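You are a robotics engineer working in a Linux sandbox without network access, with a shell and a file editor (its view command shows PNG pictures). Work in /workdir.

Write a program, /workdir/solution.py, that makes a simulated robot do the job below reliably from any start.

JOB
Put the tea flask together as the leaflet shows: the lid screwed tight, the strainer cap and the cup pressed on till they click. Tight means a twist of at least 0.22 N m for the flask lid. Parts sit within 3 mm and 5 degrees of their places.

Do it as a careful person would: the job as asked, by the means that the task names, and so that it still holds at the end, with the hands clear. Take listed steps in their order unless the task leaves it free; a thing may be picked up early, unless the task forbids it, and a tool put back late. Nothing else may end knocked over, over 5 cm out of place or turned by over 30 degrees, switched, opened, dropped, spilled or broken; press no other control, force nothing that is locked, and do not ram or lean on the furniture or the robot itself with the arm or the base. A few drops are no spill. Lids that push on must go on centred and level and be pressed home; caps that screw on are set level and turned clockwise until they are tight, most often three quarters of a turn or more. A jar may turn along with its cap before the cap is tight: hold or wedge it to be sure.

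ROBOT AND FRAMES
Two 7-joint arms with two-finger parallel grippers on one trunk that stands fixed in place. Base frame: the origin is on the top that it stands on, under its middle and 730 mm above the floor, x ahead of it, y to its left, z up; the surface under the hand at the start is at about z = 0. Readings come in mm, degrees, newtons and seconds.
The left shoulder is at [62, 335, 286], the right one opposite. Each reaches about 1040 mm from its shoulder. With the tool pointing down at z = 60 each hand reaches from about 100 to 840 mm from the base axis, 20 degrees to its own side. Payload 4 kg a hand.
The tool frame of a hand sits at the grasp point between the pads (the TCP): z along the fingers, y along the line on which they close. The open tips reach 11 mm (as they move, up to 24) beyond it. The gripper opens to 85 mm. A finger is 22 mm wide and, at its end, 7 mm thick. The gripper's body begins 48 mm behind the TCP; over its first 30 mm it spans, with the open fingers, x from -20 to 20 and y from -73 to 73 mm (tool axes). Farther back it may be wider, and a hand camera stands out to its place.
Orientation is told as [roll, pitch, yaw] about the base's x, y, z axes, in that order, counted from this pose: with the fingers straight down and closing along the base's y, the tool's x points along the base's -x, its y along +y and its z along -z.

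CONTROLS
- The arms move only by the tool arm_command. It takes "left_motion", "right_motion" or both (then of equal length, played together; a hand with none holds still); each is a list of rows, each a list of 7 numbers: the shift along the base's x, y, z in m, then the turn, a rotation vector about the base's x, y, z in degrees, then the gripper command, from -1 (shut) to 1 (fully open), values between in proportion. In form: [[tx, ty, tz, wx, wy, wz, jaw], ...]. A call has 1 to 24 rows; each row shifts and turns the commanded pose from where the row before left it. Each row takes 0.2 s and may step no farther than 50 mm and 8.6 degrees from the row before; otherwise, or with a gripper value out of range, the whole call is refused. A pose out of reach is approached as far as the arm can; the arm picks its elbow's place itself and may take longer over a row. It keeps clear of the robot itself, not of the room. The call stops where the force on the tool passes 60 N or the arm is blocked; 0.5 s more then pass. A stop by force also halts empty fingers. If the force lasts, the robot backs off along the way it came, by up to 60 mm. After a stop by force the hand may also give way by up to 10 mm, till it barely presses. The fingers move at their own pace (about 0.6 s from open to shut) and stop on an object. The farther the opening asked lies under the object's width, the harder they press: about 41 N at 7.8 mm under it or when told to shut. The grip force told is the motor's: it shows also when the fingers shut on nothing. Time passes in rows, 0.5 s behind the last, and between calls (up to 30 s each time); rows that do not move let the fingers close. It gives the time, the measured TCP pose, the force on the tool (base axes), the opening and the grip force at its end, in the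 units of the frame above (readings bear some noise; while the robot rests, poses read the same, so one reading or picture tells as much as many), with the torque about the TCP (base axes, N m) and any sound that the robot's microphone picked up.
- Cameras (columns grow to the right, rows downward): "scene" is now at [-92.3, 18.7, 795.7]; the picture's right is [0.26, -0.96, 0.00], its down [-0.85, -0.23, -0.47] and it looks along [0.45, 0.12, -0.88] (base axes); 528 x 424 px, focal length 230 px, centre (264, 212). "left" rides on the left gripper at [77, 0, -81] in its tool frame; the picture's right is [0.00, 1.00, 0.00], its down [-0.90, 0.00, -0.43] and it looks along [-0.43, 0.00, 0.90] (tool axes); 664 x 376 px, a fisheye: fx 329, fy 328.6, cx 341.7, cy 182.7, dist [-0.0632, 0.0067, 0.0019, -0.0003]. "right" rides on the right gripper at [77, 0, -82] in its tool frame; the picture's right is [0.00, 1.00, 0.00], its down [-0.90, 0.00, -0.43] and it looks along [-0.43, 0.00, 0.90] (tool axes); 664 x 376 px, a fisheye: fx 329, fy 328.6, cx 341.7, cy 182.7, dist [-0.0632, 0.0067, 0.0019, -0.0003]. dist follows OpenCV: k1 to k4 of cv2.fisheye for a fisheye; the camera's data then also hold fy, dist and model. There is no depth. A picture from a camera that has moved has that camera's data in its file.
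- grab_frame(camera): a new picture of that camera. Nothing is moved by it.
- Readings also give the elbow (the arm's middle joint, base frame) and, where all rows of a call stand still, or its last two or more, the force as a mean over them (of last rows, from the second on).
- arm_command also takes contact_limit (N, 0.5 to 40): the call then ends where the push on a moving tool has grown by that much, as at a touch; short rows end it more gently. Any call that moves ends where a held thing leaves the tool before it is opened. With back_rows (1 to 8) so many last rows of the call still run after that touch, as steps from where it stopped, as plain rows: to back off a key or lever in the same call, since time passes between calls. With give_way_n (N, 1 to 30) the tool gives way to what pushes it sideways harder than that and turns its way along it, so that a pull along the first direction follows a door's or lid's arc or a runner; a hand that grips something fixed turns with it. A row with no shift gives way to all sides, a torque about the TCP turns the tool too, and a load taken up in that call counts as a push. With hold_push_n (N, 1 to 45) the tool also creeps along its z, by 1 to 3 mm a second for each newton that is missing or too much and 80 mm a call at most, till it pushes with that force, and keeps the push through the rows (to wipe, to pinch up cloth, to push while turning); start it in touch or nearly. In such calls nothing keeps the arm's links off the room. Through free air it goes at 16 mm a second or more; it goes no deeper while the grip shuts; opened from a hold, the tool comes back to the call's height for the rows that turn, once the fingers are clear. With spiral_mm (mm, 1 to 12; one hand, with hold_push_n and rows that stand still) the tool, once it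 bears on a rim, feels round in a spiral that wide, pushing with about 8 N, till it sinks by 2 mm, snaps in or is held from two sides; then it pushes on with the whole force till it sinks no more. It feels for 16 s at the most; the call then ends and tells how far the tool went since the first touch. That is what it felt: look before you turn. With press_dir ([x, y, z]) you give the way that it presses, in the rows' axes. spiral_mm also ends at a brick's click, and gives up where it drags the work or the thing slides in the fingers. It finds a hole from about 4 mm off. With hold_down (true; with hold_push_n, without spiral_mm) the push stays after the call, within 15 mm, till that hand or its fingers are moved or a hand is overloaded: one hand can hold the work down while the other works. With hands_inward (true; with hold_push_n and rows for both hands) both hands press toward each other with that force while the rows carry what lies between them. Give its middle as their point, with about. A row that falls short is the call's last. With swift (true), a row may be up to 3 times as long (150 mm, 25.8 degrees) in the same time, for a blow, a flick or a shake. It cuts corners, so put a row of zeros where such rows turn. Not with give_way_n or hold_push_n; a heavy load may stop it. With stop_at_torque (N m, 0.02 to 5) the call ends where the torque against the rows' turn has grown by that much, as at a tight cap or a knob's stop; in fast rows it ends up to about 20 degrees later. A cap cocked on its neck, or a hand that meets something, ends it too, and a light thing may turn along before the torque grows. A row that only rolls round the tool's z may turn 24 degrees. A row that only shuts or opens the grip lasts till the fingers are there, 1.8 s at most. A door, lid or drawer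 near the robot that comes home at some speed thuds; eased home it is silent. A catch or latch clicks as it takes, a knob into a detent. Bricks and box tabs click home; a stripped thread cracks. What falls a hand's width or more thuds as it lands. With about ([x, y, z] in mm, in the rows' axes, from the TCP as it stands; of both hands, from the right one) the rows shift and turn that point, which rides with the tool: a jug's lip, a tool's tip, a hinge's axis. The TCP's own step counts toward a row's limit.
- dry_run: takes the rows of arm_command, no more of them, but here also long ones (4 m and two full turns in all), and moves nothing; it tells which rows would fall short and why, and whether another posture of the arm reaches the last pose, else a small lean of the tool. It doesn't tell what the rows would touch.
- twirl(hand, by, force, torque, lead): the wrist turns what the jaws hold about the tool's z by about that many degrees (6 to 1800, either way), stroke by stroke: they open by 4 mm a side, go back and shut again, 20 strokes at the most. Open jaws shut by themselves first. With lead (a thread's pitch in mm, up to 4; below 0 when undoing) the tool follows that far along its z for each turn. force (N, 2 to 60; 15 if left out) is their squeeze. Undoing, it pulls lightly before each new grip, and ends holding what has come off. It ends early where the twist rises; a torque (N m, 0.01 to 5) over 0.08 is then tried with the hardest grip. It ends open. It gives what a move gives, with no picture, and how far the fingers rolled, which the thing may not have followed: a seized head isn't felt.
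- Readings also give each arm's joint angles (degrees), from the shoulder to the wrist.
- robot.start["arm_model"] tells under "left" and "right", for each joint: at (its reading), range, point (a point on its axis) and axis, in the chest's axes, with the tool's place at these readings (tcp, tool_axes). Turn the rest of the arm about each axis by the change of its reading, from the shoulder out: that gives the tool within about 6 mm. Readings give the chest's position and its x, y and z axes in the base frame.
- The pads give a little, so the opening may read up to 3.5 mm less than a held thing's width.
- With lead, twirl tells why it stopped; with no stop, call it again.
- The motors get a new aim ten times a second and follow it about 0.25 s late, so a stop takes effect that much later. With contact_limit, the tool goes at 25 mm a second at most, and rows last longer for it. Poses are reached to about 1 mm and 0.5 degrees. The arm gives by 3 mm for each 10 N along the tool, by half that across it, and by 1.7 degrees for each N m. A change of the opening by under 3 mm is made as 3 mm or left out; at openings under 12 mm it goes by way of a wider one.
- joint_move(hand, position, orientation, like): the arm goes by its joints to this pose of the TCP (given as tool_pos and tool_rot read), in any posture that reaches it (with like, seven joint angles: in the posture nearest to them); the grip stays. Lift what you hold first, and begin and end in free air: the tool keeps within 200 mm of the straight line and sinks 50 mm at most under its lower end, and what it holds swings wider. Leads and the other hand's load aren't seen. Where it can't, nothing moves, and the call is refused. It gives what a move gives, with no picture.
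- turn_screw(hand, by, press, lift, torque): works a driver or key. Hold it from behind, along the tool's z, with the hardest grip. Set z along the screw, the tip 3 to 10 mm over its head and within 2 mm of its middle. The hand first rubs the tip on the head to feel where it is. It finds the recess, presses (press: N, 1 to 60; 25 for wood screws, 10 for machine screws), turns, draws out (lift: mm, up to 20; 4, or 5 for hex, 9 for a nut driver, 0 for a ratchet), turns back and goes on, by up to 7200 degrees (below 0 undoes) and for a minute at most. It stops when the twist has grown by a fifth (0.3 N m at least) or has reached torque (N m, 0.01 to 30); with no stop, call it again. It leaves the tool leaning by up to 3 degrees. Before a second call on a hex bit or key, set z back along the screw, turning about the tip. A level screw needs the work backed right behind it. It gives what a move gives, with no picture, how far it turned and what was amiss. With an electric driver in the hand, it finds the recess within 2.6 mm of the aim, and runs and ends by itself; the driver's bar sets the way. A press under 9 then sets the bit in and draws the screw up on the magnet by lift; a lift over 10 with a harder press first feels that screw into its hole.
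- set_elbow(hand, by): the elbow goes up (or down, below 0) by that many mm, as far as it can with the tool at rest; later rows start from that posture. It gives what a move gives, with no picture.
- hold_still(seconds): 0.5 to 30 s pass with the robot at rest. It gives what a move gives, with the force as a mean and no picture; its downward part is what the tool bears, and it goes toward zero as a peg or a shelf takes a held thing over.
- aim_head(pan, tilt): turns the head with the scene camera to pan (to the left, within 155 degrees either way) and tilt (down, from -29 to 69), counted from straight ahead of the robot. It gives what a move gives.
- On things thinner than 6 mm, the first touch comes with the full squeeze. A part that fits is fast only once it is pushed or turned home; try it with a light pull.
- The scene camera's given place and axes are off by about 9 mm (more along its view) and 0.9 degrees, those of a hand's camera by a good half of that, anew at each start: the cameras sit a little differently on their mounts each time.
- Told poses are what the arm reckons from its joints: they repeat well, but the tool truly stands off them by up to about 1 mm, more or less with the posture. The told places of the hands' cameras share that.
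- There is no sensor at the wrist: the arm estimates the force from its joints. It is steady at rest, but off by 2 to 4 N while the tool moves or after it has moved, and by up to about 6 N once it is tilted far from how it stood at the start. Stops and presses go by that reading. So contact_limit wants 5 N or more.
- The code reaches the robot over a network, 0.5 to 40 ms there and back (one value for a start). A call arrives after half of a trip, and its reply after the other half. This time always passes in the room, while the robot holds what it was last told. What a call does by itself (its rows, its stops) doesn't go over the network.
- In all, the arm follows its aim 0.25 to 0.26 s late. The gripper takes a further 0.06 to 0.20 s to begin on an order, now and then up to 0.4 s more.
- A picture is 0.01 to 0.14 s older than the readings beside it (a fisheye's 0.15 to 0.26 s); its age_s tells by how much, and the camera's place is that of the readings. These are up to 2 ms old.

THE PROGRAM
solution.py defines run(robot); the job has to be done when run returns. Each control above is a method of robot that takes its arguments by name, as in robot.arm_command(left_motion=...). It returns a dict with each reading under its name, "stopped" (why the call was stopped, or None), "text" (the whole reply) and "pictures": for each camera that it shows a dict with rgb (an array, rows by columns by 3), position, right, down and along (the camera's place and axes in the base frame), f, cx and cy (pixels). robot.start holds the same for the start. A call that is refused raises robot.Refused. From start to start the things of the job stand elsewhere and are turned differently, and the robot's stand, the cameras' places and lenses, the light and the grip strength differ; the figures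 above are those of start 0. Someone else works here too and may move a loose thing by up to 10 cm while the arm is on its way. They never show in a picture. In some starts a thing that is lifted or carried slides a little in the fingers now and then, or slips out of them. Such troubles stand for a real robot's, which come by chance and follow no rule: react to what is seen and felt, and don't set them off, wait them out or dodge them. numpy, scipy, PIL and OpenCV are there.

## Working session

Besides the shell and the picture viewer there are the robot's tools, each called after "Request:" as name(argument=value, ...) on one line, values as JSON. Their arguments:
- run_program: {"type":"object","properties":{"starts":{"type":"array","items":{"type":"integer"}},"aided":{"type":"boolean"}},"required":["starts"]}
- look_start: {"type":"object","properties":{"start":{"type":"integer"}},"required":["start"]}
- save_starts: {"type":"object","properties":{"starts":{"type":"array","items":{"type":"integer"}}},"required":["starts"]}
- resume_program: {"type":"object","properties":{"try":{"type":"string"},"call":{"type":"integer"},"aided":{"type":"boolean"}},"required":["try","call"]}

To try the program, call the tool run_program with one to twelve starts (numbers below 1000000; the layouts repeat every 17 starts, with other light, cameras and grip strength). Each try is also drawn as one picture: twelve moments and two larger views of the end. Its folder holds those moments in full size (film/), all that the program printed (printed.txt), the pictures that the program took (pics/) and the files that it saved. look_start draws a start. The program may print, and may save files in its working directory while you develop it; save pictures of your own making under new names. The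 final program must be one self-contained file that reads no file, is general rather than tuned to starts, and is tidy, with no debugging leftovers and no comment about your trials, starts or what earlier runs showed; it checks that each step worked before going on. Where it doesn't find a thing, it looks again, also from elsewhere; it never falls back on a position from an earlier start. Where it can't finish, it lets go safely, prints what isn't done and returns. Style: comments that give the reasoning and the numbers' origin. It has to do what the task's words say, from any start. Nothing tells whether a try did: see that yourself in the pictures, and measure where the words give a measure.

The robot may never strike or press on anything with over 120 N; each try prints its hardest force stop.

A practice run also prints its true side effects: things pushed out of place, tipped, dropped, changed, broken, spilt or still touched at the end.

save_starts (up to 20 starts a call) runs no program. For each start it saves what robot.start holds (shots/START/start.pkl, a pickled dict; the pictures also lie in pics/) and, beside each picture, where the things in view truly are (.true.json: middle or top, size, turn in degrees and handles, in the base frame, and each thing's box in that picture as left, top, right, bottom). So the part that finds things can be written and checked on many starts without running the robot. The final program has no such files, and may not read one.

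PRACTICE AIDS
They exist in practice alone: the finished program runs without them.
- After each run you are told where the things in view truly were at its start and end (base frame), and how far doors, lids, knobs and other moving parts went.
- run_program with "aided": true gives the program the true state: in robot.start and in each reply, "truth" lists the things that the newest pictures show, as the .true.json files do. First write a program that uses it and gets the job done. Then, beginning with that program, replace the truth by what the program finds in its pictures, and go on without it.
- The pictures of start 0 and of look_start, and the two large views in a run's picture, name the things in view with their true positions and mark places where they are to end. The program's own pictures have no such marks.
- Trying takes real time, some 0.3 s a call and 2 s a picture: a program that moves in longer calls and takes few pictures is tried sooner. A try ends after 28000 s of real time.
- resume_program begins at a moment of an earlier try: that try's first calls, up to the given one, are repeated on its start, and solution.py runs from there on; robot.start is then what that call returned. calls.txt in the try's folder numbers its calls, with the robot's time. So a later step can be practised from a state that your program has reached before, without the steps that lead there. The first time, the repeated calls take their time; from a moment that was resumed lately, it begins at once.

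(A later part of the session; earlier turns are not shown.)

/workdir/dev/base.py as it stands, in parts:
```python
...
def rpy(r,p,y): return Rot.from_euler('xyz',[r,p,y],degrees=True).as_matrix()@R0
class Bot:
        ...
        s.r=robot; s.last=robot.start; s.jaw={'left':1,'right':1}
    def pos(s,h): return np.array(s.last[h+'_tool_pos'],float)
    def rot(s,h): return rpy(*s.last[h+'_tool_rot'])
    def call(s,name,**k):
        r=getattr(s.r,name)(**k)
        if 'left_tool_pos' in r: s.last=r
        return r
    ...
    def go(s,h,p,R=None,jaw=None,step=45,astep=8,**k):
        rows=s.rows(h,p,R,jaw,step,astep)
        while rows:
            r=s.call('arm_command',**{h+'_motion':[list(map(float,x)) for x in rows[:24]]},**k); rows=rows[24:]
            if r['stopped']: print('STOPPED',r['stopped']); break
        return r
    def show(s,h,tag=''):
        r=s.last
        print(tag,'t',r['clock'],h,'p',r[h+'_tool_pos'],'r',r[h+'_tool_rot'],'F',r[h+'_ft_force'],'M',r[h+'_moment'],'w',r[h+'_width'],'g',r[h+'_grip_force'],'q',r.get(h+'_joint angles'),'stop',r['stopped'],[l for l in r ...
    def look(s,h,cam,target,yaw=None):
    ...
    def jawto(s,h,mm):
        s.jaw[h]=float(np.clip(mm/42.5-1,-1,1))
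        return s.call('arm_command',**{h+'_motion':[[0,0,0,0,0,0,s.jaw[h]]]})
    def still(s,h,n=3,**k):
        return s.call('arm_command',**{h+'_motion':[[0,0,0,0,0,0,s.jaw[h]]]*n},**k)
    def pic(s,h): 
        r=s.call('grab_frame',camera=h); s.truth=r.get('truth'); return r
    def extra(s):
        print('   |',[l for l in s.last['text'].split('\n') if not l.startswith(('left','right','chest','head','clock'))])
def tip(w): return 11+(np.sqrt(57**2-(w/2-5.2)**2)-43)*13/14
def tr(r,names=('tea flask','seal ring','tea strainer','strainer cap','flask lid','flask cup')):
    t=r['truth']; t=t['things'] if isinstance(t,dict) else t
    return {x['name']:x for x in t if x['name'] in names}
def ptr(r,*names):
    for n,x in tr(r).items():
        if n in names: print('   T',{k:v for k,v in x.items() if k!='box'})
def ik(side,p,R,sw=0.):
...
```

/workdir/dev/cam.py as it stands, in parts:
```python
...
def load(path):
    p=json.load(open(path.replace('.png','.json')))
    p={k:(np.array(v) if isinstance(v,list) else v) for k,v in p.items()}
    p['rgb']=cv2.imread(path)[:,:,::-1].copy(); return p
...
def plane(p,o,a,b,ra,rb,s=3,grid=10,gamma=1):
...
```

```bash
cd /workdir; cat dev/base.py > solution.py; cat >> solution.py <<'E'
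def run(robot):
    b=Bot(robot); h='right'
    b.last=robot.hold_still(seconds=0.5); b.show(h,'begin'); b.jaw[h]=75/42.5-1
    R=rpy(0,0,90); F=np.array([305,-57]); p=np.array([496,-46])
    def at(p,z,**k): b.go(h,[p[0],p[1],z],R,**k)
    b.pic(h)
    b.jawto(h,0); b.show(h,'shut'); ptr(b.pic(h),'flask lid')
    at(p,260); b.show(h,'up'); b.extra(); ptr(b.pic(h),'flask lid')
    at(F,260); b.show(h,'over'); b.extra(); ptr(b.pic(h),'flask lid')
E
```

```text
(no output)
```

Request:
resume_program(try="runs/009_start5", call=192, aided=true)

```text
start 5: the program ran to its end; ended at 210 s after 8 calls; force stops 0; side effects: none; picture: runs/010_start5/film.png
truly, at the start (base frame, mm): tea flask middle [306.0, -59.0, 74.0], turned -139.0 degrees; seal ring middle [245.0, -158.0, 5.0], turned -135.0 degrees; tea strainer middle [390.0, 42.0, 33.0], turned -63.0 degrees; strainer cap middle [372.0, -162.0, 11.0], turned -115.0 degrees; flask lid middle [496.0, -46.0, 27.0], turned 65.0 degrees; flask cup middle [567.0, -193.0, 20.0], turned 114.0 degrees; flask leaflet middle [456.0, 218.0, 133.0], turned -2.0 degrees; guest cup middle [733.0, -126.0, 36.0], turned -159.0 degrees
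truly, at the end (base frame, mm): tea flask middle [305.0, -57.0, 74.0], turned -134.0 degrees; seal ring middle [306.0, -58.0, 125.0], turned -134.0 degrees; tea strainer middle [305.0, -56.0, 126.0], turned -76.0 degrees; strainer cap middle [305.0, -56.0, 164.0], turned -113.0 degrees; flask lid middle [496.0, -46.0, 27.0], turned 65.0 degrees; flask cup middle [567.0, -193.0, 20.0], turned 114.0 degrees; flask leaflet middle [456.0, 218.0, 133.0], turned -2.0 degrees
begin t 206.3 right p [460.2, -48.7, 177.3] r [-0.2, -0.1, 89.3] F [0.5, 0.2, 0.1] M [-0.05, 0.01, 0.01] w 75.2 g 0.1 q [2.7, 83.9, -117.4, 88.0, 84.3, 117.3, 175.8] stop None []
shut t 207.9 right p [460.2, -48.7, 177.2] r [-0.2, -0.1, 88.9] F [0.9, 0.5, 0.5] M [-0.07, 0.07, 0.03] w 0.0 g 33.0 q [2.7, 83.8, -117.3, 88.0, 84.3, 117.2, 175.4] stop None []
   T {'name': 'flask lid', 'centre': [496.0, -46.0, 27.0], 'size': [51.0, 51.0, 53.0], 'yaw': 65.0, 'tilt': 0, 'foot_top_z': [0.0, 53.0]}
up t 208.7 right p [460.4, -49.0, 181.7] r [-0.1, -0.1, 88.9] F [1.0, -0.5, 0.1] M [0.14, 0.16, -0.23] w 0.0 g 32.3 q [2.7, 83.3, -117.4, 87.6, 83.9, 117.4, 175.5] stop None []
   | []
   T {'name': 'flask lid', 'centre': [496.0, -46.0, 27.0], 'size': [51.0, 51.0, 53.0], 'yaw': 65.0, 'tilt': 0, 'foot_top_z': [0.0, 53.0]}
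over t 210.1 right p [305.0, -56.2, 260.8] r [-0.8, 0.2, 89.9] F [0.1, -0.1, 0.5] M [0.2, 0.06, -0.11] w 0.0 g 31.9 q [1.9, 61.6, -112.8, 102.0, 57.2, 104.1, 156.1] stop None []
   | []
   T {'name': 'flask lid', 'centre': [496.0, -46.0, 27.0], 'size': [51.0, 51.0, 53.0], 'yaw': 65.0, 'tilt': 0, 'foot_top_z': [0.0, 53.0]}
```

```bash
cd /workdir; cat dev/base.py > solution.py; cat >> solution.py <<'E'
def run(robot):
    b=Bot(robot); h='left'
    b.last=robot.hold_still(seconds=0.5)
    b.go('right',[305,-200,330])
    r=b.call('joint_move',hand='right',position=[350,-330,400],orientation=[0,0,180],like=ik('right',[350,-330,400],rpy(0,0,180))[0][0].tolist()); b.show('right')
    R=rpy(0,0,90); F=np.array([305,-57]); p=np.array([496,-46])
    def at(p,z,**k): b.go(h,[p[0],p[1],z],R,**k)
    at(p,300); b.jawto(h,75); at(p,90); at(p,33+tip(51),step=10); b.jawto(h,0); b.show(h)
    at(p,260); at(F+[2,0],260); at(F+[2,0],235); at(F+[2,0],184,step=4,contact_limit=6); b.show(h,'2 off')
    at(F+[2,0],235);at(F+[0,3],235); at(F+[0,3],184,step=4,contact_limit=6); b.show(h,'3 off')
    at(F,235);at(F,235); at(F,184,step=4,contact_limit=6); b.show(h,'0 off')
    Rh=rpy(0,-62,115); P=np.array([305,-57,95.]); pre=P-70*Rh[:,2]
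    hi=pre+[0,0,150]
    r=b.call('joint_move',hand='right',position=hi.tolist(),orientation=[0,-62,115],like=ik('right',hi,Rh)[0][0].tolist()); b.show('right')
    b.jawto('right',85); b.go('right',pre,Rh); b.show('right'); b.pic('right')
    b.go('right',P,Rh,step=10,contact_limit=8); b.show('right'); b.pic('right'); b.jawto('right',0); b.show('right','held'); ptr(b.pic('right'),'tea flask','flask lid'); b.show(h)
    b.pic('scene')
    b.still(h,3,hold_push_n=6)
    def rep(tag):
        r=b.last; t=tr(b.pic(h))
        print(tag,r[h+'_tool_pos'],r[h+'_tool_rot'],'F',r[h+'_ft_force'],'M',r[h+'_moment'],'Mh',r['right_moment'],r['right_ft_force'],'q7',r[h+'_joint angles'][6],[(t[n]['centre'],t[n]['yaw']) for n in ('tea flask','flask lid') if n in t],[l[:60] for l in r['text'].split('\n') if not l.startswith(('left','right','chest','head','clock'))])
    for k in range(4):
        b.jawto(h,62); z=b.pos(h)[2]
        b.call('arm_command',left_motion=[[0,0,0,0,0,20,b.jaw[h]]]*(4 if k==0 else 8)); b.go(h,[*F,z]); b.jawto(h,0); rep('regrip')
        b.call('arm_command',left_motion=[[0,0,0,0,0,-20,-1]]*8,hold_push_n=6); rep('turned')
    b.jawto(h,62); z=b.pos(h)[2]
    b.call('arm_command',left_motion=[[0,0,0,0,0,20,b.jaw[h]]]*8); b.go(h,[*F,z]); b.jawto(h,0); rep('regrip')
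    b.call('arm_command',left_motion=[[0,0,0,0,0,-20,-1]]*3,hold_push_n=6); rep('turned')
    for i in range(22):
        b.call('arm_command',left_motion=[[0,0,0,0,0,-2,-1]]*2); rep(f'step{i}')
E
```

```text
(no output)
```

Request:
resume_program(try="runs/010_start5", call=200, aided=true)

```text
start 5: the program crashed; ended at 245 s after 19 calls; force stops 0; side effects: tf lid is still touched; picture: runs/011_start5/film.png
truly, at the start (base frame, mm): tea flask middle [306.0, -59.0, 74.0], turned -139.0 degrees; seal ring middle [245.0, -158.0, 5.0], turned -135.0 degrees; tea strainer middle [390.0, 42.0, 33.0], turned -63.0 degrees; strainer cap middle [372.0, -162.0, 11.0], turned -115.0 degrees; flask lid middle [496.0, -46.0, 27.0], turned 65.0 degrees; flask cup middle [567.0, -193.0, 20.0], turned 114.0 degrees; flask leaflet middle [456.0, 218.0, 133.0], turned -2.0 degrees; guest cup middle [733.0, -126.0, 36.0], turned -159.0 degrees
truly, at the end (base frame, mm): tea flask middle [305.0, -57.0, 74.0], turned -135.0 degrees; seal ring middle [305.0, -58.0, 125.0], turned -134.0 degrees; tea strainer middle [305.0, -57.0, 126.0], turned -75.0 degrees; strainer cap middle [305.0, -57.0, 164.0], turned -113.0 degrees; flask lid middle [305.0, -58.0, 165.0], turned 64.0 degrees; flask cup middle [567.0, -193.0, 20.0], turned 114.0 degrees; flask leaflet middle [456.0, 218.0, 133.0], turned -2.0 degrees; cracked propeller middle [-65.0, -170.0, 16.0], turned 20.0 degrees
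-0.2] M [0.18, 0.02, -0.09] w 85.1 g 0.1 q [-0.7, -3.1, -0.5, 92.5, 0.1, 90.8, 0.2] stop None []
 t 230.5 left p [496.4, -46.2, 53.6] r [0.1, -0.1, 90.0] F [0.3, 1.9, 1.4] M [-0.24, 0.16, 0.14] w 51.2 g 45.6 q [39.4, 50.8, -2.4, 76.2, 2.3, 53.2, 47.8] stop None []
STOPPED stopped in row 8 (left hand): the force on the tool changed by as much as was asked; the commanded pose now lies on the row's line, as far along as the tool got
2 off t 236.6 left p [307.4, -57.2, 210.8] r [0.3, -0.1, 90.0] F [0.4, 1.5, 0.3] M [-0.2, 0.22, 0.16] w 51.2 g 45.5 q [52.9, 25.9, -6.2, 91.6, 2.8, 62.9, 30.3] stop stopped in row 8 (left hand): the force on the tool changed by as much as was asked; the commanded pose now lies on the row's line, as far along as the tool got []
STOPPED stopped in row 8 (left hand): the force on the tool changed by as much as was asked; the commanded pose now lies on the row's line, as far along as the tool got
3 off t 240.2 left p [304.7, -53.6, 211.4] r [-0.1, 0.1, 90.0] F [-0.6, 0.0, 1.1] M [0.01, -0.03, -0.01] w 51.2 g 45.5 q [52.8, 25.1, -6.5, 92.9, 3.1, 62.0, 29.9] stop stopped in row 8 (left hand): the force on the tool changed by as much as was asked; the commanded pose now lies on the row's line, as far along as the tool got []
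STOPPED stopped in row 13 (left hand): the force on the tool changed by as much as was asked; the commanded pose now lies on the row's line, as far along as the tool got
0 off t 244.9 left p [304.9, -57.5, 191.6] r [0.0, 0.2, 89.9] F [-0.7, 0.7, 0.3] M [0.0, 0.04, 0.19] w 51.2 g 45.7 q [52.7, 26.8, -7.0, 94.2, 3.6, 59.1, 29.3] stop stopped in row 13 (left hand): the force on the tool changed by as much as was asked; the commanded pose now lies on the row's line, as far along as the tool got []
Traceback (most recent call last):
  File "solution.py", line 84, in run
    r=b.call('joint_move',hand='right',position=hi.tolist(),orientation=[0,-62,115],like=ik('right',hi,Rh)[0][0].tolist()); b.show('right')
  File "solution.py", line 11, in call
    r=getattr(s.r,name)(**k)
Refused: it found no way there; nothing moved
```

```bash
cd /workdir; grep -v STOPPED runs/011_start5/printed.txt | cut -c1-260 | head -28
```

```text
 t 221.3 right p [350.4, -330.3, 399.4] r [0.1, -0.2, 179.9] F [0.0, -0.7, -0.2] M [0.18, 0.02, -0.09] w 85.1 g 0.1 q [-0.7, -3.1, -0.5, 92.5, 0.1, 90.8, 0.2] stop None []
 t 230.5 left p [496.4, -46.2, 53.6] r [0.1, -0.1, 90.0] F [0.3, 1.9, 1.4] M [-0.24, 0.16, 0.14] w 51.2 g 45.6 q [39.4, 50.8, -2.4, 76.2, 2.3, 53.2, 47.8] stop None []
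2 off t 236.6 left p [307.4, -57.2, 210.8] r [0.3, -0.1, 90.0] F [0.4, 1.5, 0.3] M [-0.2, 0.22, 0.16] w 51.2 g 45.5 q [52.9, 25.9, -6.2, 91.6, 2.8, 62.9, 30.3] stop stopped in row 8 (left hand): the force on the tool changed by as much as was asked; the comman
3 off t 240.2 left p [304.7, -53.6, 211.4] r [-0.1, 0.1, 90.0] F [-0.6, 0.0, 1.1] M [0.01, -0.03, -0.01] w 51.2 g 45.5 q [52.8, 25.1, -6.5, 92.9, 3.1, 62.0, 29.9] stop stopped in row 8 (left hand): the force on the tool changed by as much as was asked; the com
0 off t 244.9 left p [304.9, -57.5, 191.6] r [0.0, 0.2, 89.9] F [-0.7, 0.7, 0.3] M [0.0, 0.04, 0.19] w 51.2 g 45.7 q [52.7, 26.8, -7.0, 94.2, 3.6, 59.1, 29.3] stop stopped in row 13 (left hand): the force on the tool changed by as much as was asked; the comman
Traceback (most recent call last):
  File "solution.py", line 84, in run
    r=b.call('joint_move',hand='right',position=hi.tolist(),orientation=[0,-62,115],like=ik('right',hi,Rh)[0][0].tolist()); b.show('right')
  File "solution.py", line 11, in call
    r=getattr(s.r,name)(**k)
Refused: it found no way there; nothing moved
```

```bash
cd /workdir; python3 - <<'E'
s=open('solution.py').read()
a=s.index("    b.go('right',[305,-200,330])"); c=s.index("    Rh=rpy")
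s=s[:a]+"    F=np.array([305,-57]); b.jaw[h]=-1\n"+s[c:]
s=s.replace("r=b.call('joint_move',hand='right',position=hi.tolist(),orientation=[0,-62,115],like=ik('right',hi,Rh)[0][0].tolist()); b.show('right')","print(ik('right',hi,Rh)); b.go('right',hi,Rh); b.show('right')")
open('solution.py','w').write(s)
E
tail -1 runs/011_start5/calls.txt
```

```text
218 244.9 s arm_command
```

Request:
resume_program(try="runs/011_start5", call=218, aided=true)

```text
start 5: the program ran to its end; ended at 332 s after 90 calls; force stops 0; side effects: tf flask is still touched; tf lid is still touched; picture: runs/012_start5/film.png
truly, at the start (base frame, mm): tea flask middle [306.0, -59.0, 74.0], turned -139.0 degrees; seal ring middle [245.0, -158.0, 5.0], turned -135.0 degrees; tea strainer middle [390.0, 42.0, 33.0], turned -63.0 degrees; strainer cap middle [372.0, -162.0, 11.0], turned -115.0 degrees; flask lid middle [496.0, -46.0, 27.0], turned 65.0 degrees; flask cup middle [567.0, -193.0, 20.0], turned 114.0 degrees; flask leaflet middle [456.0, 218.0, 133.0], turned -2.0 degrees; guest cup middle [733.0, -126.0, 36.0], turned -159.0 degrees
truly, at the end (base frame, mm): tea flask middle [305.0, -58.0, 74.0], turned -141.0 degrees; seal ring middle [305.0, -57.0, 125.0], turned -148.0 degrees; tea strainer middle [305.0, -58.0, 126.0], turned -82.0 degrees; flask lid middle [305.0, -57.0, 157.0], turned 50.0 degrees; flask cup middle [567.0, -193.0, 20.0], turned 114.0 degrees; flask leaflet middle [456.0, 218.0, 133.0], turned -2.0 degrees; cracked propeller middle [-65.0, -170.0, 16.0], turned 20.0 degrees; guest cup middle [733.0, -126.0, 36.0], turned -159.0 degrees; tall guest glass middle [733.0, 42.0, 50.0], turned -171.0 degrees
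7.0, 74.0], -136.0), ([305.0, -57.0, 156.0], 58.0)] []
step10 [305.4, -57.8, 180.5] [0.0, 0.3, 67.6] F [-2.2, -0.7, 4.2] M [-0.08, 0.12, 0.95] Mh [0.17, 0.08, -0.74] [4.8, -2.7, 1.3] q7 95.8 [([306.0, -57.0, 74.0], -137.0), ([306.0, -57.0, 156.0], 57.0)] []
step11 [304.8, -58.1, 180.6] [0.0, 0.3, 63.2] F [-1.4, -0.9, 3.8] M [-0.14, 0.12, 0.75] Mh [0.04, -0.04, -0.52] [3.2, -1.8, 0.9] q7 99.3 [([305.0, -58.0, 74.0], -141.0), ([305.0, -58.0, 156.0], 52.0)] []
step12 [305.3, -57.7, 180.3] [0.0, 0.4, 59.9] F [-1.6, 0.1, 4.7] M [-0.01, -0.01, 1.18] Mh [0.23, 0.16, -0.96] [1.7, -0.4, 0.7] q7 102.8 [([305.0, -57.0, 74.0], -141.0), ([306.0, -57.0, 157.0], 51.0)] []
step13 [305.8, -57.4, 180.0] [-0.1, 0.2, 55.3] F [-1.3, 1.2, 1.5] M [-0.18, -0.2, 0.83] Mh [0.4, 0.14, -0.83] [2.9, -2.8, 0.9] q7 106.5 [([306.0, -58.0, 74.0], -141.0), ([306.0, -58.0, 156.0], 50.0)] []
step14 [305.3, -57.2, 179.8] [-0.1, 0.2, 50.9] F [1.4, 0.5, 3.3] M [-0.06, -0.1, 0.59] Mh [0.27, -0.02, -0.68] [1.9, -2.1, 0.6] q7 110.1 [([305.0, -58.0, 74.0], -141.0), ([305.0, -58.0, 157.0], 51.0)] []
step15 [305.8, -57.3, 179.7] [0.0, 0.2, 46.7] F [1.0, 0.1, 2.7] M [-0.01, 0.0, 0.42] Mh [0.25, -0.01, -0.5] [2.3, -2.3, 0.7] q7 113.5 [([305.0, -58.0, 74.0], -141.0), ([305.0, -58.0, 156.0], 51.0)] []
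step16 [305.5, -57.5, 179.6] [0.0, 0.2, 43.0] F [0.0, 0.4, 3.6] M [0.03, 0.13, 0.51] Mh [0.15, 0.01, -0.56] [2.4, -1.4, -0.1] q7 117.1 [([305.0, -58.0, 74.0], -141.0), ([305.0, -58.0, 156.0], 51.0)] []
step17 [305.8, -57.0, 179.6] [-0.2, 0.2, 39.6] F [1.0, -1.3, -0.6] M [-0.1, -0.13, 1.01] Mh [0.38, -0.09, -1.08] [-0.1, -2.5, 0.5] q7 119.9 [([305.0, -58.0, 74.0], -142.0), ([305.0, -58.0, 157.0], 50.0)] []
step18 [305.8, -57.1, 179.5] [-0.1, -0.1, 36.1] F [2.1, -0.6, -0.2] M [-0.13, -0.16, 1.3] Mh [0.33, -0.08, -1.31] [-1.5, -2.9, 1.1] q7 122.4 [([305.0, -58.0, 74.0], -142.0), ([305.0, -58.0, 157.0], 49.0)] []
step19 [305.5, -57.7, 179.4] [0.1, 0.0, 31.3] F [1.6, -0.4, 0.8] M [-0.19, -0.05, 0.81] Mh [0.36, 0.05, -0.74] [1.3, -2.4, 0.9] q7 126.3 [([305.0, -58.0, 74.0], -141.0), ([305.0, -58.0, 157.0], 50.0)] []
step20 [305.3, -57.8, 179.3] [0.0, 0.0, 26.9] F [0.6, 0.4, 0.8] M [0.19, 0.14, 0.62] Mh [0.1, -0.11, -0.59] [1.4, -2.1, 1.1] q7 130.5 [([305.0, -58.0, 74.0], -141.0), ([305.0, -58.0, 157.0], 50.0)] []
step21 [305.5, -57.3, 179.2] [-0.1, 0.1, 23.0] F [0.5, -1.3, 1.7] M [0.41, 0.41, 0.65] Mh [-0.16, 0.01, -0.57] [1.4, -1.6, 1.8] q7 133.7 [([305.0, -58.0, 74.0], -141.0), ([305.0, -57.0, 157.0], 50.0)] []
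```

```bash
cd /workdir; grep -v STOPPED runs/012_start5/printed.txt | cut -c1-260 | head -42
```

```text
(array([[ -4.5,  26.1,  -0. , 113.8, -50.4,  85.5, -34.2],
       [ -4.5,  26.1,  -0. , 113.8, 129.6, -85.5, 145.8]]), array([ 244.83930793, -344.67026183,  663.74575267]))
 t 248.7 right p [330.1, -114.9, 278.3] r [0.4, -62.0, 114.5] F [-0.6, -8.0, 1.8] M [0.21, -0.16, 0.02] w 85.5 g 0.8 q [-3.7, 25.9, 1.7, 114.0, -50.4, 86.3, -33.7] stop None []
 t 250.9 right p [331.7, -111.5, 128.3] r [-0.6, -61.9, 116.1] F [2.1, -3.1, 0.5] M [0.2, -0.12, -0.09] w 85.1 g 0.1 q [-4.0, 46.3, 0.5, 118.0, -54.5, 70.7, -14.0] stop None []
 t 254.3 right p [305.1, -57.4, 94.7] r [-0.5, -61.8, 115.5] F [2.9, -3.6, 0.4] M [0.46, 0.0, 0.0] w 85.1 g 0.1 q [1.0, 50.7, -3.8, 122.8, -64.4, 61.7, -7.9] stop None []
held t 255.9 right p [305.2, -57.5, 94.5] r [-0.2, -61.9, 115.2] F [2.5, -4.2, 0.8] M [0.23, -0.08, -0.04] w 52.1 g 45.7 q [0.9, 50.9, -3.9, 122.7, -64.4, 61.8, -8.0] stop None []
   T {'name': 'tea flask', 'centre': [305.0, -57.0, 74.0], 'size': [53.0, 53.0, 148.0], 'yaw': -135.0, 'tilt': 0, 'foot_top_z': [0.0, 148.0]}
   T {'name': 'flask lid', 'centre': [305.0, -57.0, 165.0], 'size': [51.0, 51.0, 53.0], 'yaw': 64.0, 'tilt': 0, 'foot_top_z': [138.0, 191.0]}
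 t 255.9 left p [305.2, -56.8, 191.3] r [0.0, 0.0, 89.9] F [-0.7, 1.7, -0.9] M [0.15, 0.11, 0.14] w 51.2 g 45.4 q [52.7, 26.9, -6.9, 94.1, 3.6, 59.3, 29.3] stop None []
regrip [304.6, -57.0, 190.7] [-0.1, 0.1, 170.0] F [1.0, 0.6, -0.9] M [0.01, 0.15, 0.01] Mh [0.23, -0.04, 0.01] [2.5, -3.7, 1.3] q7 -20.4 [([305.0, -57.0, 74.0], -135.0), ([305.0, -57.0, 165.0], 64.0)] []
turned [305.5, -56.7, 189.0] [0.0, 0.2, 10.3] F [-0.7, 2.3, 4.9] M [0.05, 0.2, 0.06] Mh [0.21, -0.06, -0.05] [2.6, -4.0, 1.5] q7 115.3 [([305.0, -57.0, 74.0], -135.0), ([305.0, -57.0, 163.0], -95.0)] []
regrip [304.9, -56.7, 188.6] [0.1, 0.3, 169.9] F [-0.7, 0.8, -0.6] M [-0.01, 0.0, 0.07] Mh [0.13, -0.07, 0.07] [2.7, -3.3, 1.1] q7 -1.0 [([305.0, -57.0, 74.0], -135.0), ([305.0, -57.0, 163.0], -95.0)] []
turned [304.9, -57.1, 186.5] [0.2, 0.2, 9.9] F [0.8, 3.0, 4.5] M [-0.09, 0.34, 0.01] Mh [0.22, -0.04, 0.02] [3.2, -4.0, 1.3] q7 130.3 [([305.0, -57.0, 74.0], -135.0), ([305.0, -57.0, 161.0], 105.0)] []
regrip [305.2, -57.0, 184.9] [-0.1, 0.2, 169.9] F [-0.3, 0.7, -0.1] M [0.0, 0.06, 0.07] Mh [0.12, -0.08, 0.11] [3.1, -3.5, 1.2] q7 6.2 [([305.0, -57.0, 74.0], -135.0), ([305.0, -57.0, 161.0], 105.0)] []
turned [304.9, -57.0, 183.4] [-0.1, 0.2, 10.3] F [-1.0, 1.0, 5.6] M [0.17, 0.21, 0.12] Mh [0.17, 0.04, 0.01] [3.8, -4.9, 0.7] q7 139.9 [([305.0, -57.0, 74.0], -135.0), ([305.0, -57.0, 159.0], -55.0)] []
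regrip [304.9, -56.9, 184.1] [0.2, 0.3, 169.9] F [-0.1, 0.8, 1.1] M [0.02, 0.11, 0.05] Mh [0.16, -0.03, 0.06] [3.7, -3.5, 1.6] q7 3.2 [([305.0, -57.0, 74.0], -135.0), ([305.0, -57.0, 159.0], -55.0)] []
turned [305.2, -57.0, 182.4] [0.3, 0.1, 10.2] F [0.2, 1.9, 4.4] M [-0.24, 0.3, 0.09] Mh [0.48, -0.24, 0.1] [3.9, -3.9, 0.9] q7 134.9 [([305.0, -57.0, 74.0], -135.0), ([305.0, -57.0, 157.0], 145.0)] []
regrip [305.2, -56.8, 182.9] [0.1, 0.3, 170.0] F [-0.7, 1.1, -1.2] M [-0.12, 0.08, -0.1] Mh [0.15, -0.12, 0.11] [3.1, -2.9, 1.2] q7 6.4 [([305.0, -57.0, 74.0], -135.0), ([305.0, -57.0, 157.0], 145.0)] []
turned [305.4, -57.1, 182.2] [0.2, 0.2, 110.1] F [-1.7, 1.9, 4.0] M [0.0, 0.09, 0.0] Mh [0.17, 0.07, 0.08] [4.1, -3.3, 1.3] q7 58.8 [([305.0, -57.0, 74.0], -135.0), ([305.0, -57.0, 157.0], 85.0)] []
step0 [305.4, -56.8, 181.9] [0.2, 0.3, 106.3] F [-1.9, 1.0, 6.5] M [0.25, 0.22, 0.05] Mh [0.07, 0.08, -0.03] [4.0, -2.7, 0.3] q7 62.5 [([305.0, -57.0, 74.0], -135.0), ([305.0, -57.0, 157.0], 82.0)] []
step1 [305.3, -57.0, 181.9] [0.2, 0.3, 102.3] F [-1.6, 2.2, 6.4] M [0.05, 0.05, 0.05] Mh [0.28, 0.11, 0.03] [4.2, -3.6, 0.6] q7 65.9 [([305.0, -57.0, 74.0], -135.0), ([305.0, -57.0, 157.0], 78.0)] []
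step2 [305.3, -56.9, 181.8] [0.2, 0.4, 98.2] F [-3.0, 2.3, 5.7] M [-0.04, -0.3, 0.0] Mh [0.39, 0.25, 0.05] [4.4, -3.3, 0.5] q7 69.4 [([305.0, -57.0, 74.0], -135.0), ([305.0, -57.0, 157.0], 74.0)] []
step3 [305.3, -57.0, 181.8] [0.2, 0.3, 94.0] F [-2.1, 2.5, 6.3] M [0.14, 0.08, -0.06] Mh [0.07, 0.03, -0.03] [3.9, -3.4, 0.8] q7 72.8 [([305.0, -57.0, 74.0], -135.0), ([305.0, -57.0, 157.0], 69.0)] []
step4 [305.3, -57.1, 181.7] [0.2, 0.3, 90.0] F [-2.0, 2.2, 6.0] M [0.11, 0.05, 0.01] Mh [0.24, 0.12, -0.04] [3.8, -3.7, 0.5] q7 76.8 [([305.0, -57.0, 74.0], -135.0), ([305.0, -57.0, 157.0], 65.0)] []
step5 [305.4, -57.0, 181.7] [0.1, 0.1, 86.4] F [-2.2, 0.9, 6.7] M [0.15, -0.03, 0.29] Mh [0.08, 0.1, -0.21] [3.8, -3.5, 0.5] q7 79.7 [([305.0, -57.0, 74.0], -135.0), ([305.0, -57.0, 157.0], 62.0)] []
step6 [305.6, -56.9, 181.6] [0.1, 0.3, 83.2] F [-1.4, 0.1, 5.6] M [0.19, 0.2, 0.56] Mh [0.05, -0.11, -0.46] [4.5, -2.9, 1.1] q7 82.4 [([305.0, -57.0, 74.0], -136.0), ([305.0, -57.0, 157.0], 59.0)] []
step7 [305.6, -57.5, 181.1] [0.1, 0.1, 79.0] F [-1.3, 0.4, 5.9] M [0.11, 0.21, 0.54] Mh [0.14, 0.04, -0.51] [5.0, -3.3, 1.1] q7 85.7 [([305.0, -57.0, 74.0], -136.0), ([305.0, -57.0, 157.0], 58.0)] []
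step8 [305.4, -57.5, 180.7] [0.1, 0.3, 74.5] F [-2.1, 1.4, 4.6] M [-0.12, 0.03, 0.34] Mh [0.07, 0.07, -0.26] [4.7, -3.9, 1.2] q7 90.2 [([305.0, -57.0, 74.0], -136.0), ([305.0, -57.0, 157.0], 59.0)] []
step9 [305.3, -57.7, 180.6] [0.0, 0.2, 71.2] F [-1.3, 1.0, 4.8] M [-0.04, 0.08, 0.72] Mh [0.06, 0.03, -0.49] [5.3, -2.9, 1.5] q7 92.8 [([305.0, -57.0, 74.0], -136.0), ([305.0, -57.0, 156.0], 58.0)] []
step10 [305.4, -57.8, 180.5] [0.0, 0.3, 67.6] F [-2.2, -0.7, 4.2] M [-0.08, 0.12, 0.95] Mh [0.17, 0.08, -0.74] [4.8, -2.7, 1.3] q7 95.8 [([306.0, -57.0, 74.0], -137.0), ([306.0, -57.0, 156.0], 57.0)] []
step11 [304.8, -58.1, 180.6] [0.0, 0.3, 63.2] F [-1.4, -0.9, 3.8] M [-0.14, 0.12, 0.75] Mh [0.04, -0.04, -0.52] [3.2, -1.8, 0.9] q7 99.3 [([305.0, -58.0, 74.0], -141.0), ([305.0, -58.0, 156.0], 52.0)] []
step12 [305.3, -57.7, 180.3] [0.0, 0.4, 59.9] F [-1.6, 0.1, 4.7] M [-0.01, -0.01, 1.18] Mh [0.23, 0.16, -0.96] [1.7, -0.4, 0.7] q7 102.8 [([305.0, -57.0, 74.0], -141.0), ([306.0, -57.0, 157.0], 51.0)] []
step13 [305.8, -57.4, 180.0] [-0.1, 0.2, 55.3] F [-1.3, 1.2, 1.5] M [-0.18, -0.2, 0.83] Mh [0.4, 0.14, -0.83] [2.9, -2.8, 0.9] q7 106.5 [([306.0, -58.0, 74.0], -141.0), ([306.0, -58.0, 156.0], 50.0)] []
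step14 [305.3, -57.2, 179.8] [-0.1, 0.2, 50.9] F [1.4, 0.5, 3.3] M [-0.06, -0.1, 0.59] Mh [0.27, -0.02, -0.68] [1.9, -2.1, 0.6] q7 110.1 [([305.0, -58.0, 74.0], -141.0), ([305.0, -58.0, 157.0], 51.0)] []
step15 [305.8, -57.3, 179.7] [0.0, 0.2, 46.7] F [1.0, 0.1, 2.7] M [-0.01, 0.0, 0.42] Mh [0.25, -0.01, -0.5] [2.3, -2.3, 0.7] q7 113.5 [([305.0, -58.0, 74.0], -141.0), ([305.0, -58.0, 156.0], 51.0)] []
step16 [305.5, -57.5, 179.6] [0.0, 0.2, 43.0] F [0.0, 0.4, 3.6] M [0.03, 0.13, 0.51] Mh [0.15, 0.01, -0.56] [2.4, -1.4, -0.1] q7 117.1 [([305.0, -58.0, 74.0], -141.0), ([305.0, -58.0, 156.0], 51.0)] []
step17 [305.8, -57.0, 179.6] [-0.2, 0.2, 39.6] F [1.0, -1.3, -0.6] M [-0.1, -0.13, 1.01] Mh [0.38, -0.09, -1.08] [-0.1, -2.5, 0.5] q7 119.9 [([305.0, -58.0, 74.0], -142.0), ([305.0, -58.0, 157.0], 50.0)] []
step18 [305.8, -57.1, 179.5] [-0.1, -0.1, 36.1] F [2.1, -0.6, -0.2] M [-0.13, -0.16, 1.3] Mh [0.33, -0.08, -1.31] [-1.5, -2.9, 1.1] q7 122.4 [([305.0, -58.0, 74.0], -142.0), ([305.0, -58.0, 157.0], 49.0)] []
step19 [305.5, -57.7, 179.4] [0.1, 0.0, 31.3] F [1.6, -0.4, 0.8] M [-0.19, -0.05, 0.81] Mh [0.36, 0.05, -0.74] [1.3, -2.4, 0.9] q7 126.3 [([305.0, -58.0, 74.0], -141.0), ([305.0, -58.0, 157.0], 50.0)] []
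step20 [305.3, -57.8, 179.3] [0.0, 0.0, 26.9] F [0.6, 0.4, 0.8] M [0.19, 0.14, 0.62] Mh [0.1, -0.11, -0.59] [1.4, -2.1, 1.1] q7 130.5 [([305.0, -58.0, 74.0], -141.0), ([305.0, -58.0, 157.0], 50.0)] []
step21 [305.5, -57.3, 179.2] [-0.1, 0.1, 23.0] F [0.5, -1.3, 1.7] M [0.41, 0.41, 0.65] Mh [-0.16, 0.01, -0.57] [1.4, -1.6, 1.8] q7 133.7 [([305.0, -58.0, 74.0], -141.0), ([305.0, -57.0, 157.0], 50.0)] []
```

```bash
cd /workdir; python3 - <<'E'
import sys,pickle; sys.path.insert(0,'dev')
from cam import *
out=[]
for st in (0,9,1,5):
    p=pickle.load(open(f'shots/{st}/start.pkl','rb'))['pictures']['scene']
    out.append(plane(p,[0,0,0],[1,0,0],[0,1,0],(-200,1000),(-600,1000),s=.33,grid=100,gamma=.8))
cv2.imwrite('/tmp/m2.png',np.hstack(out))
import json
for i in range(17):
    T={}
    for c in ['scene','left','right']:
        for t in json.load(open(f'shots/{i}/pics/000_{c}.true.json'))['things']: T[(t['name'],tuple(t['centre']))]=t
    job=[t for t in T.values() if t['name'] in ('tea flask','seal ring','tea strainer','strainer cap','flask lid','flask cup')]
    res=[]
    for j in job:
        ds=[(np.hypot(*(np.array(j['centre'])-o['centre'])[:2]),o['name']) for o in T.values() if o is not j and 'leaflet' not in o['name']]
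        d,n=min(ds)
        lf=[o for o in T.values() if o['name']=='flask leaflet']
        dl=999
        if lf:
            a=np.radians(lf[0]['yaw']); v=(np.array(j['centre'])-lf[0]['centre'])[:2]; u=np.array([v@[np.cos(a),np.sin(a)],v@[-np.sin(a),np.cos(a)]]); dl=np.linalg.norm(np.maximum(np.abs(u)-[210,96.5],0))
        res.append(f"{j['name'].split()[-1]}:{d:.0f}({n.split()[-2][:2]}{n.split()[-1][:3]})"+(f"/L{dl:.0f}" if dl<130 else ''))
    print(i,' '.join(res))
E
```

```text
0 flask:133(gucup) ring:99(flcup) strainer:135(serin) cap:84(flcup) lid:114(serin)/L94 cup:84(stcap)
1 flask:179(serin) ring:179(tefla) strainer:156(gucup) cap:149(fllid)/L63 lid:96(flcup) cup:96(fllid)
2 flask:124(testr) ring:121(stcap) strainer:124(tefla)/L77 cap:116(fllid) lid:116(stcap) cup:122(fllid)
3 flask:84(serin) ring:84(tefla) strainer:87(tefla) cap:169(testr) lid:106(tefla) cup:149(serin)/L98
4 flask:107(fllid) ring:99(stcap) strainer:122(serin) cap:99(serin)/L64 lid:107(tefla) cup:101(serin)
5 flask:116(serin) ring:116(tefla) strainer:131(tefla)/L82 cap:122(tefla) lid:138(testr) cup:163(fllid)
6 flask:120(fllid) ring:174(tefla) strainer:88(flcup) cap:191(fllid)/L108 lid:115(flcup) cup:88(testr)
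7 flask:111(fllid) ring:98(stcap) strainer:88(stcap) cap:88(testr)/L99 lid:111(tefla) cup:121(gugla)/L118
8 flask:85(flcup) ring:125(tefla) strainer:70(stcap)/L110 cap:70(testr)/L100 lid:186(gugla) cup:85(tefla)
9 flask:147(testr) ring:112(stcap) strainer:105(flcup) cap:112(serin) lid:133(gucup) cup:105(testr)
10 flask:92(testr) ring:100(fllid) strainer:92(tefla) cap:80(fllid) lid:80(stcap) cup:106(testr)
11 flask:111(testr)/L72 ring:171(stcap)/L79 strainer:86(flcup) cap:146(tefla)/L100 lid:113(testr) cup:86(testr)
12 flask:114(fllid) ring:162(flcup) strainer:173(serin) cap:123(flcup)/L128 lid:114(tefla) cup:123(stcap)
13 flask:126(serin) ring:103(fllid) strainer:95(stcap) cap:95(testr) lid:103(serin)/L95 cup:125(testr)
14 flask:150(testr) ring:110(testr) strainer:109(flcup) cap:173(testr) lid:104(gucup) cup:109(testr)/L124
15 flask:92(gugla) ring:85(testr) strainer:85(serin) cap:106(flcup) lid:121(serin) cup:105(serin)
16 flask:128(flcup) ring:161(tefla) strainer:136(tefla) cap:142(flcup) lid:153(flcup) cup:128(tefla)
```

View /tmp/m2.png

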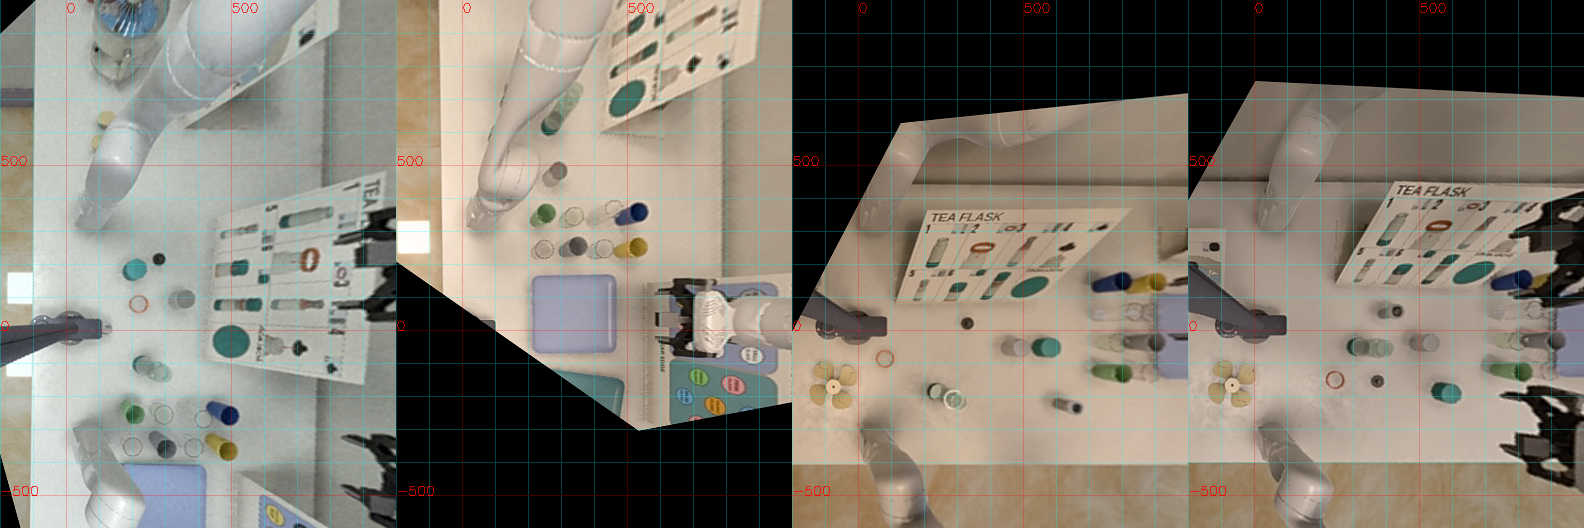

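```bash
cd /workdir; python3 - <<'E'
import sys,pickle; sys.path.insert(0,'dev')
from cam import *
rows=[]
for f in ('runs/004_start0/pics/041_left.png','runs/004_start0/pics/043_left.png','runs/008_start5/pics/027_right.png'):
    p=load(f)
    rows.append(np.hstack([plane(p,[0,0,z],[1,0,0],[0,1,0],(0,130),(-50,50),s=3,grid=10,gamma=.6) for z in (65,80,90,100)]))
cv2.imwrite('/tmp/m2.png',np.vstack(rows))
E
```

```text
(no output)
```

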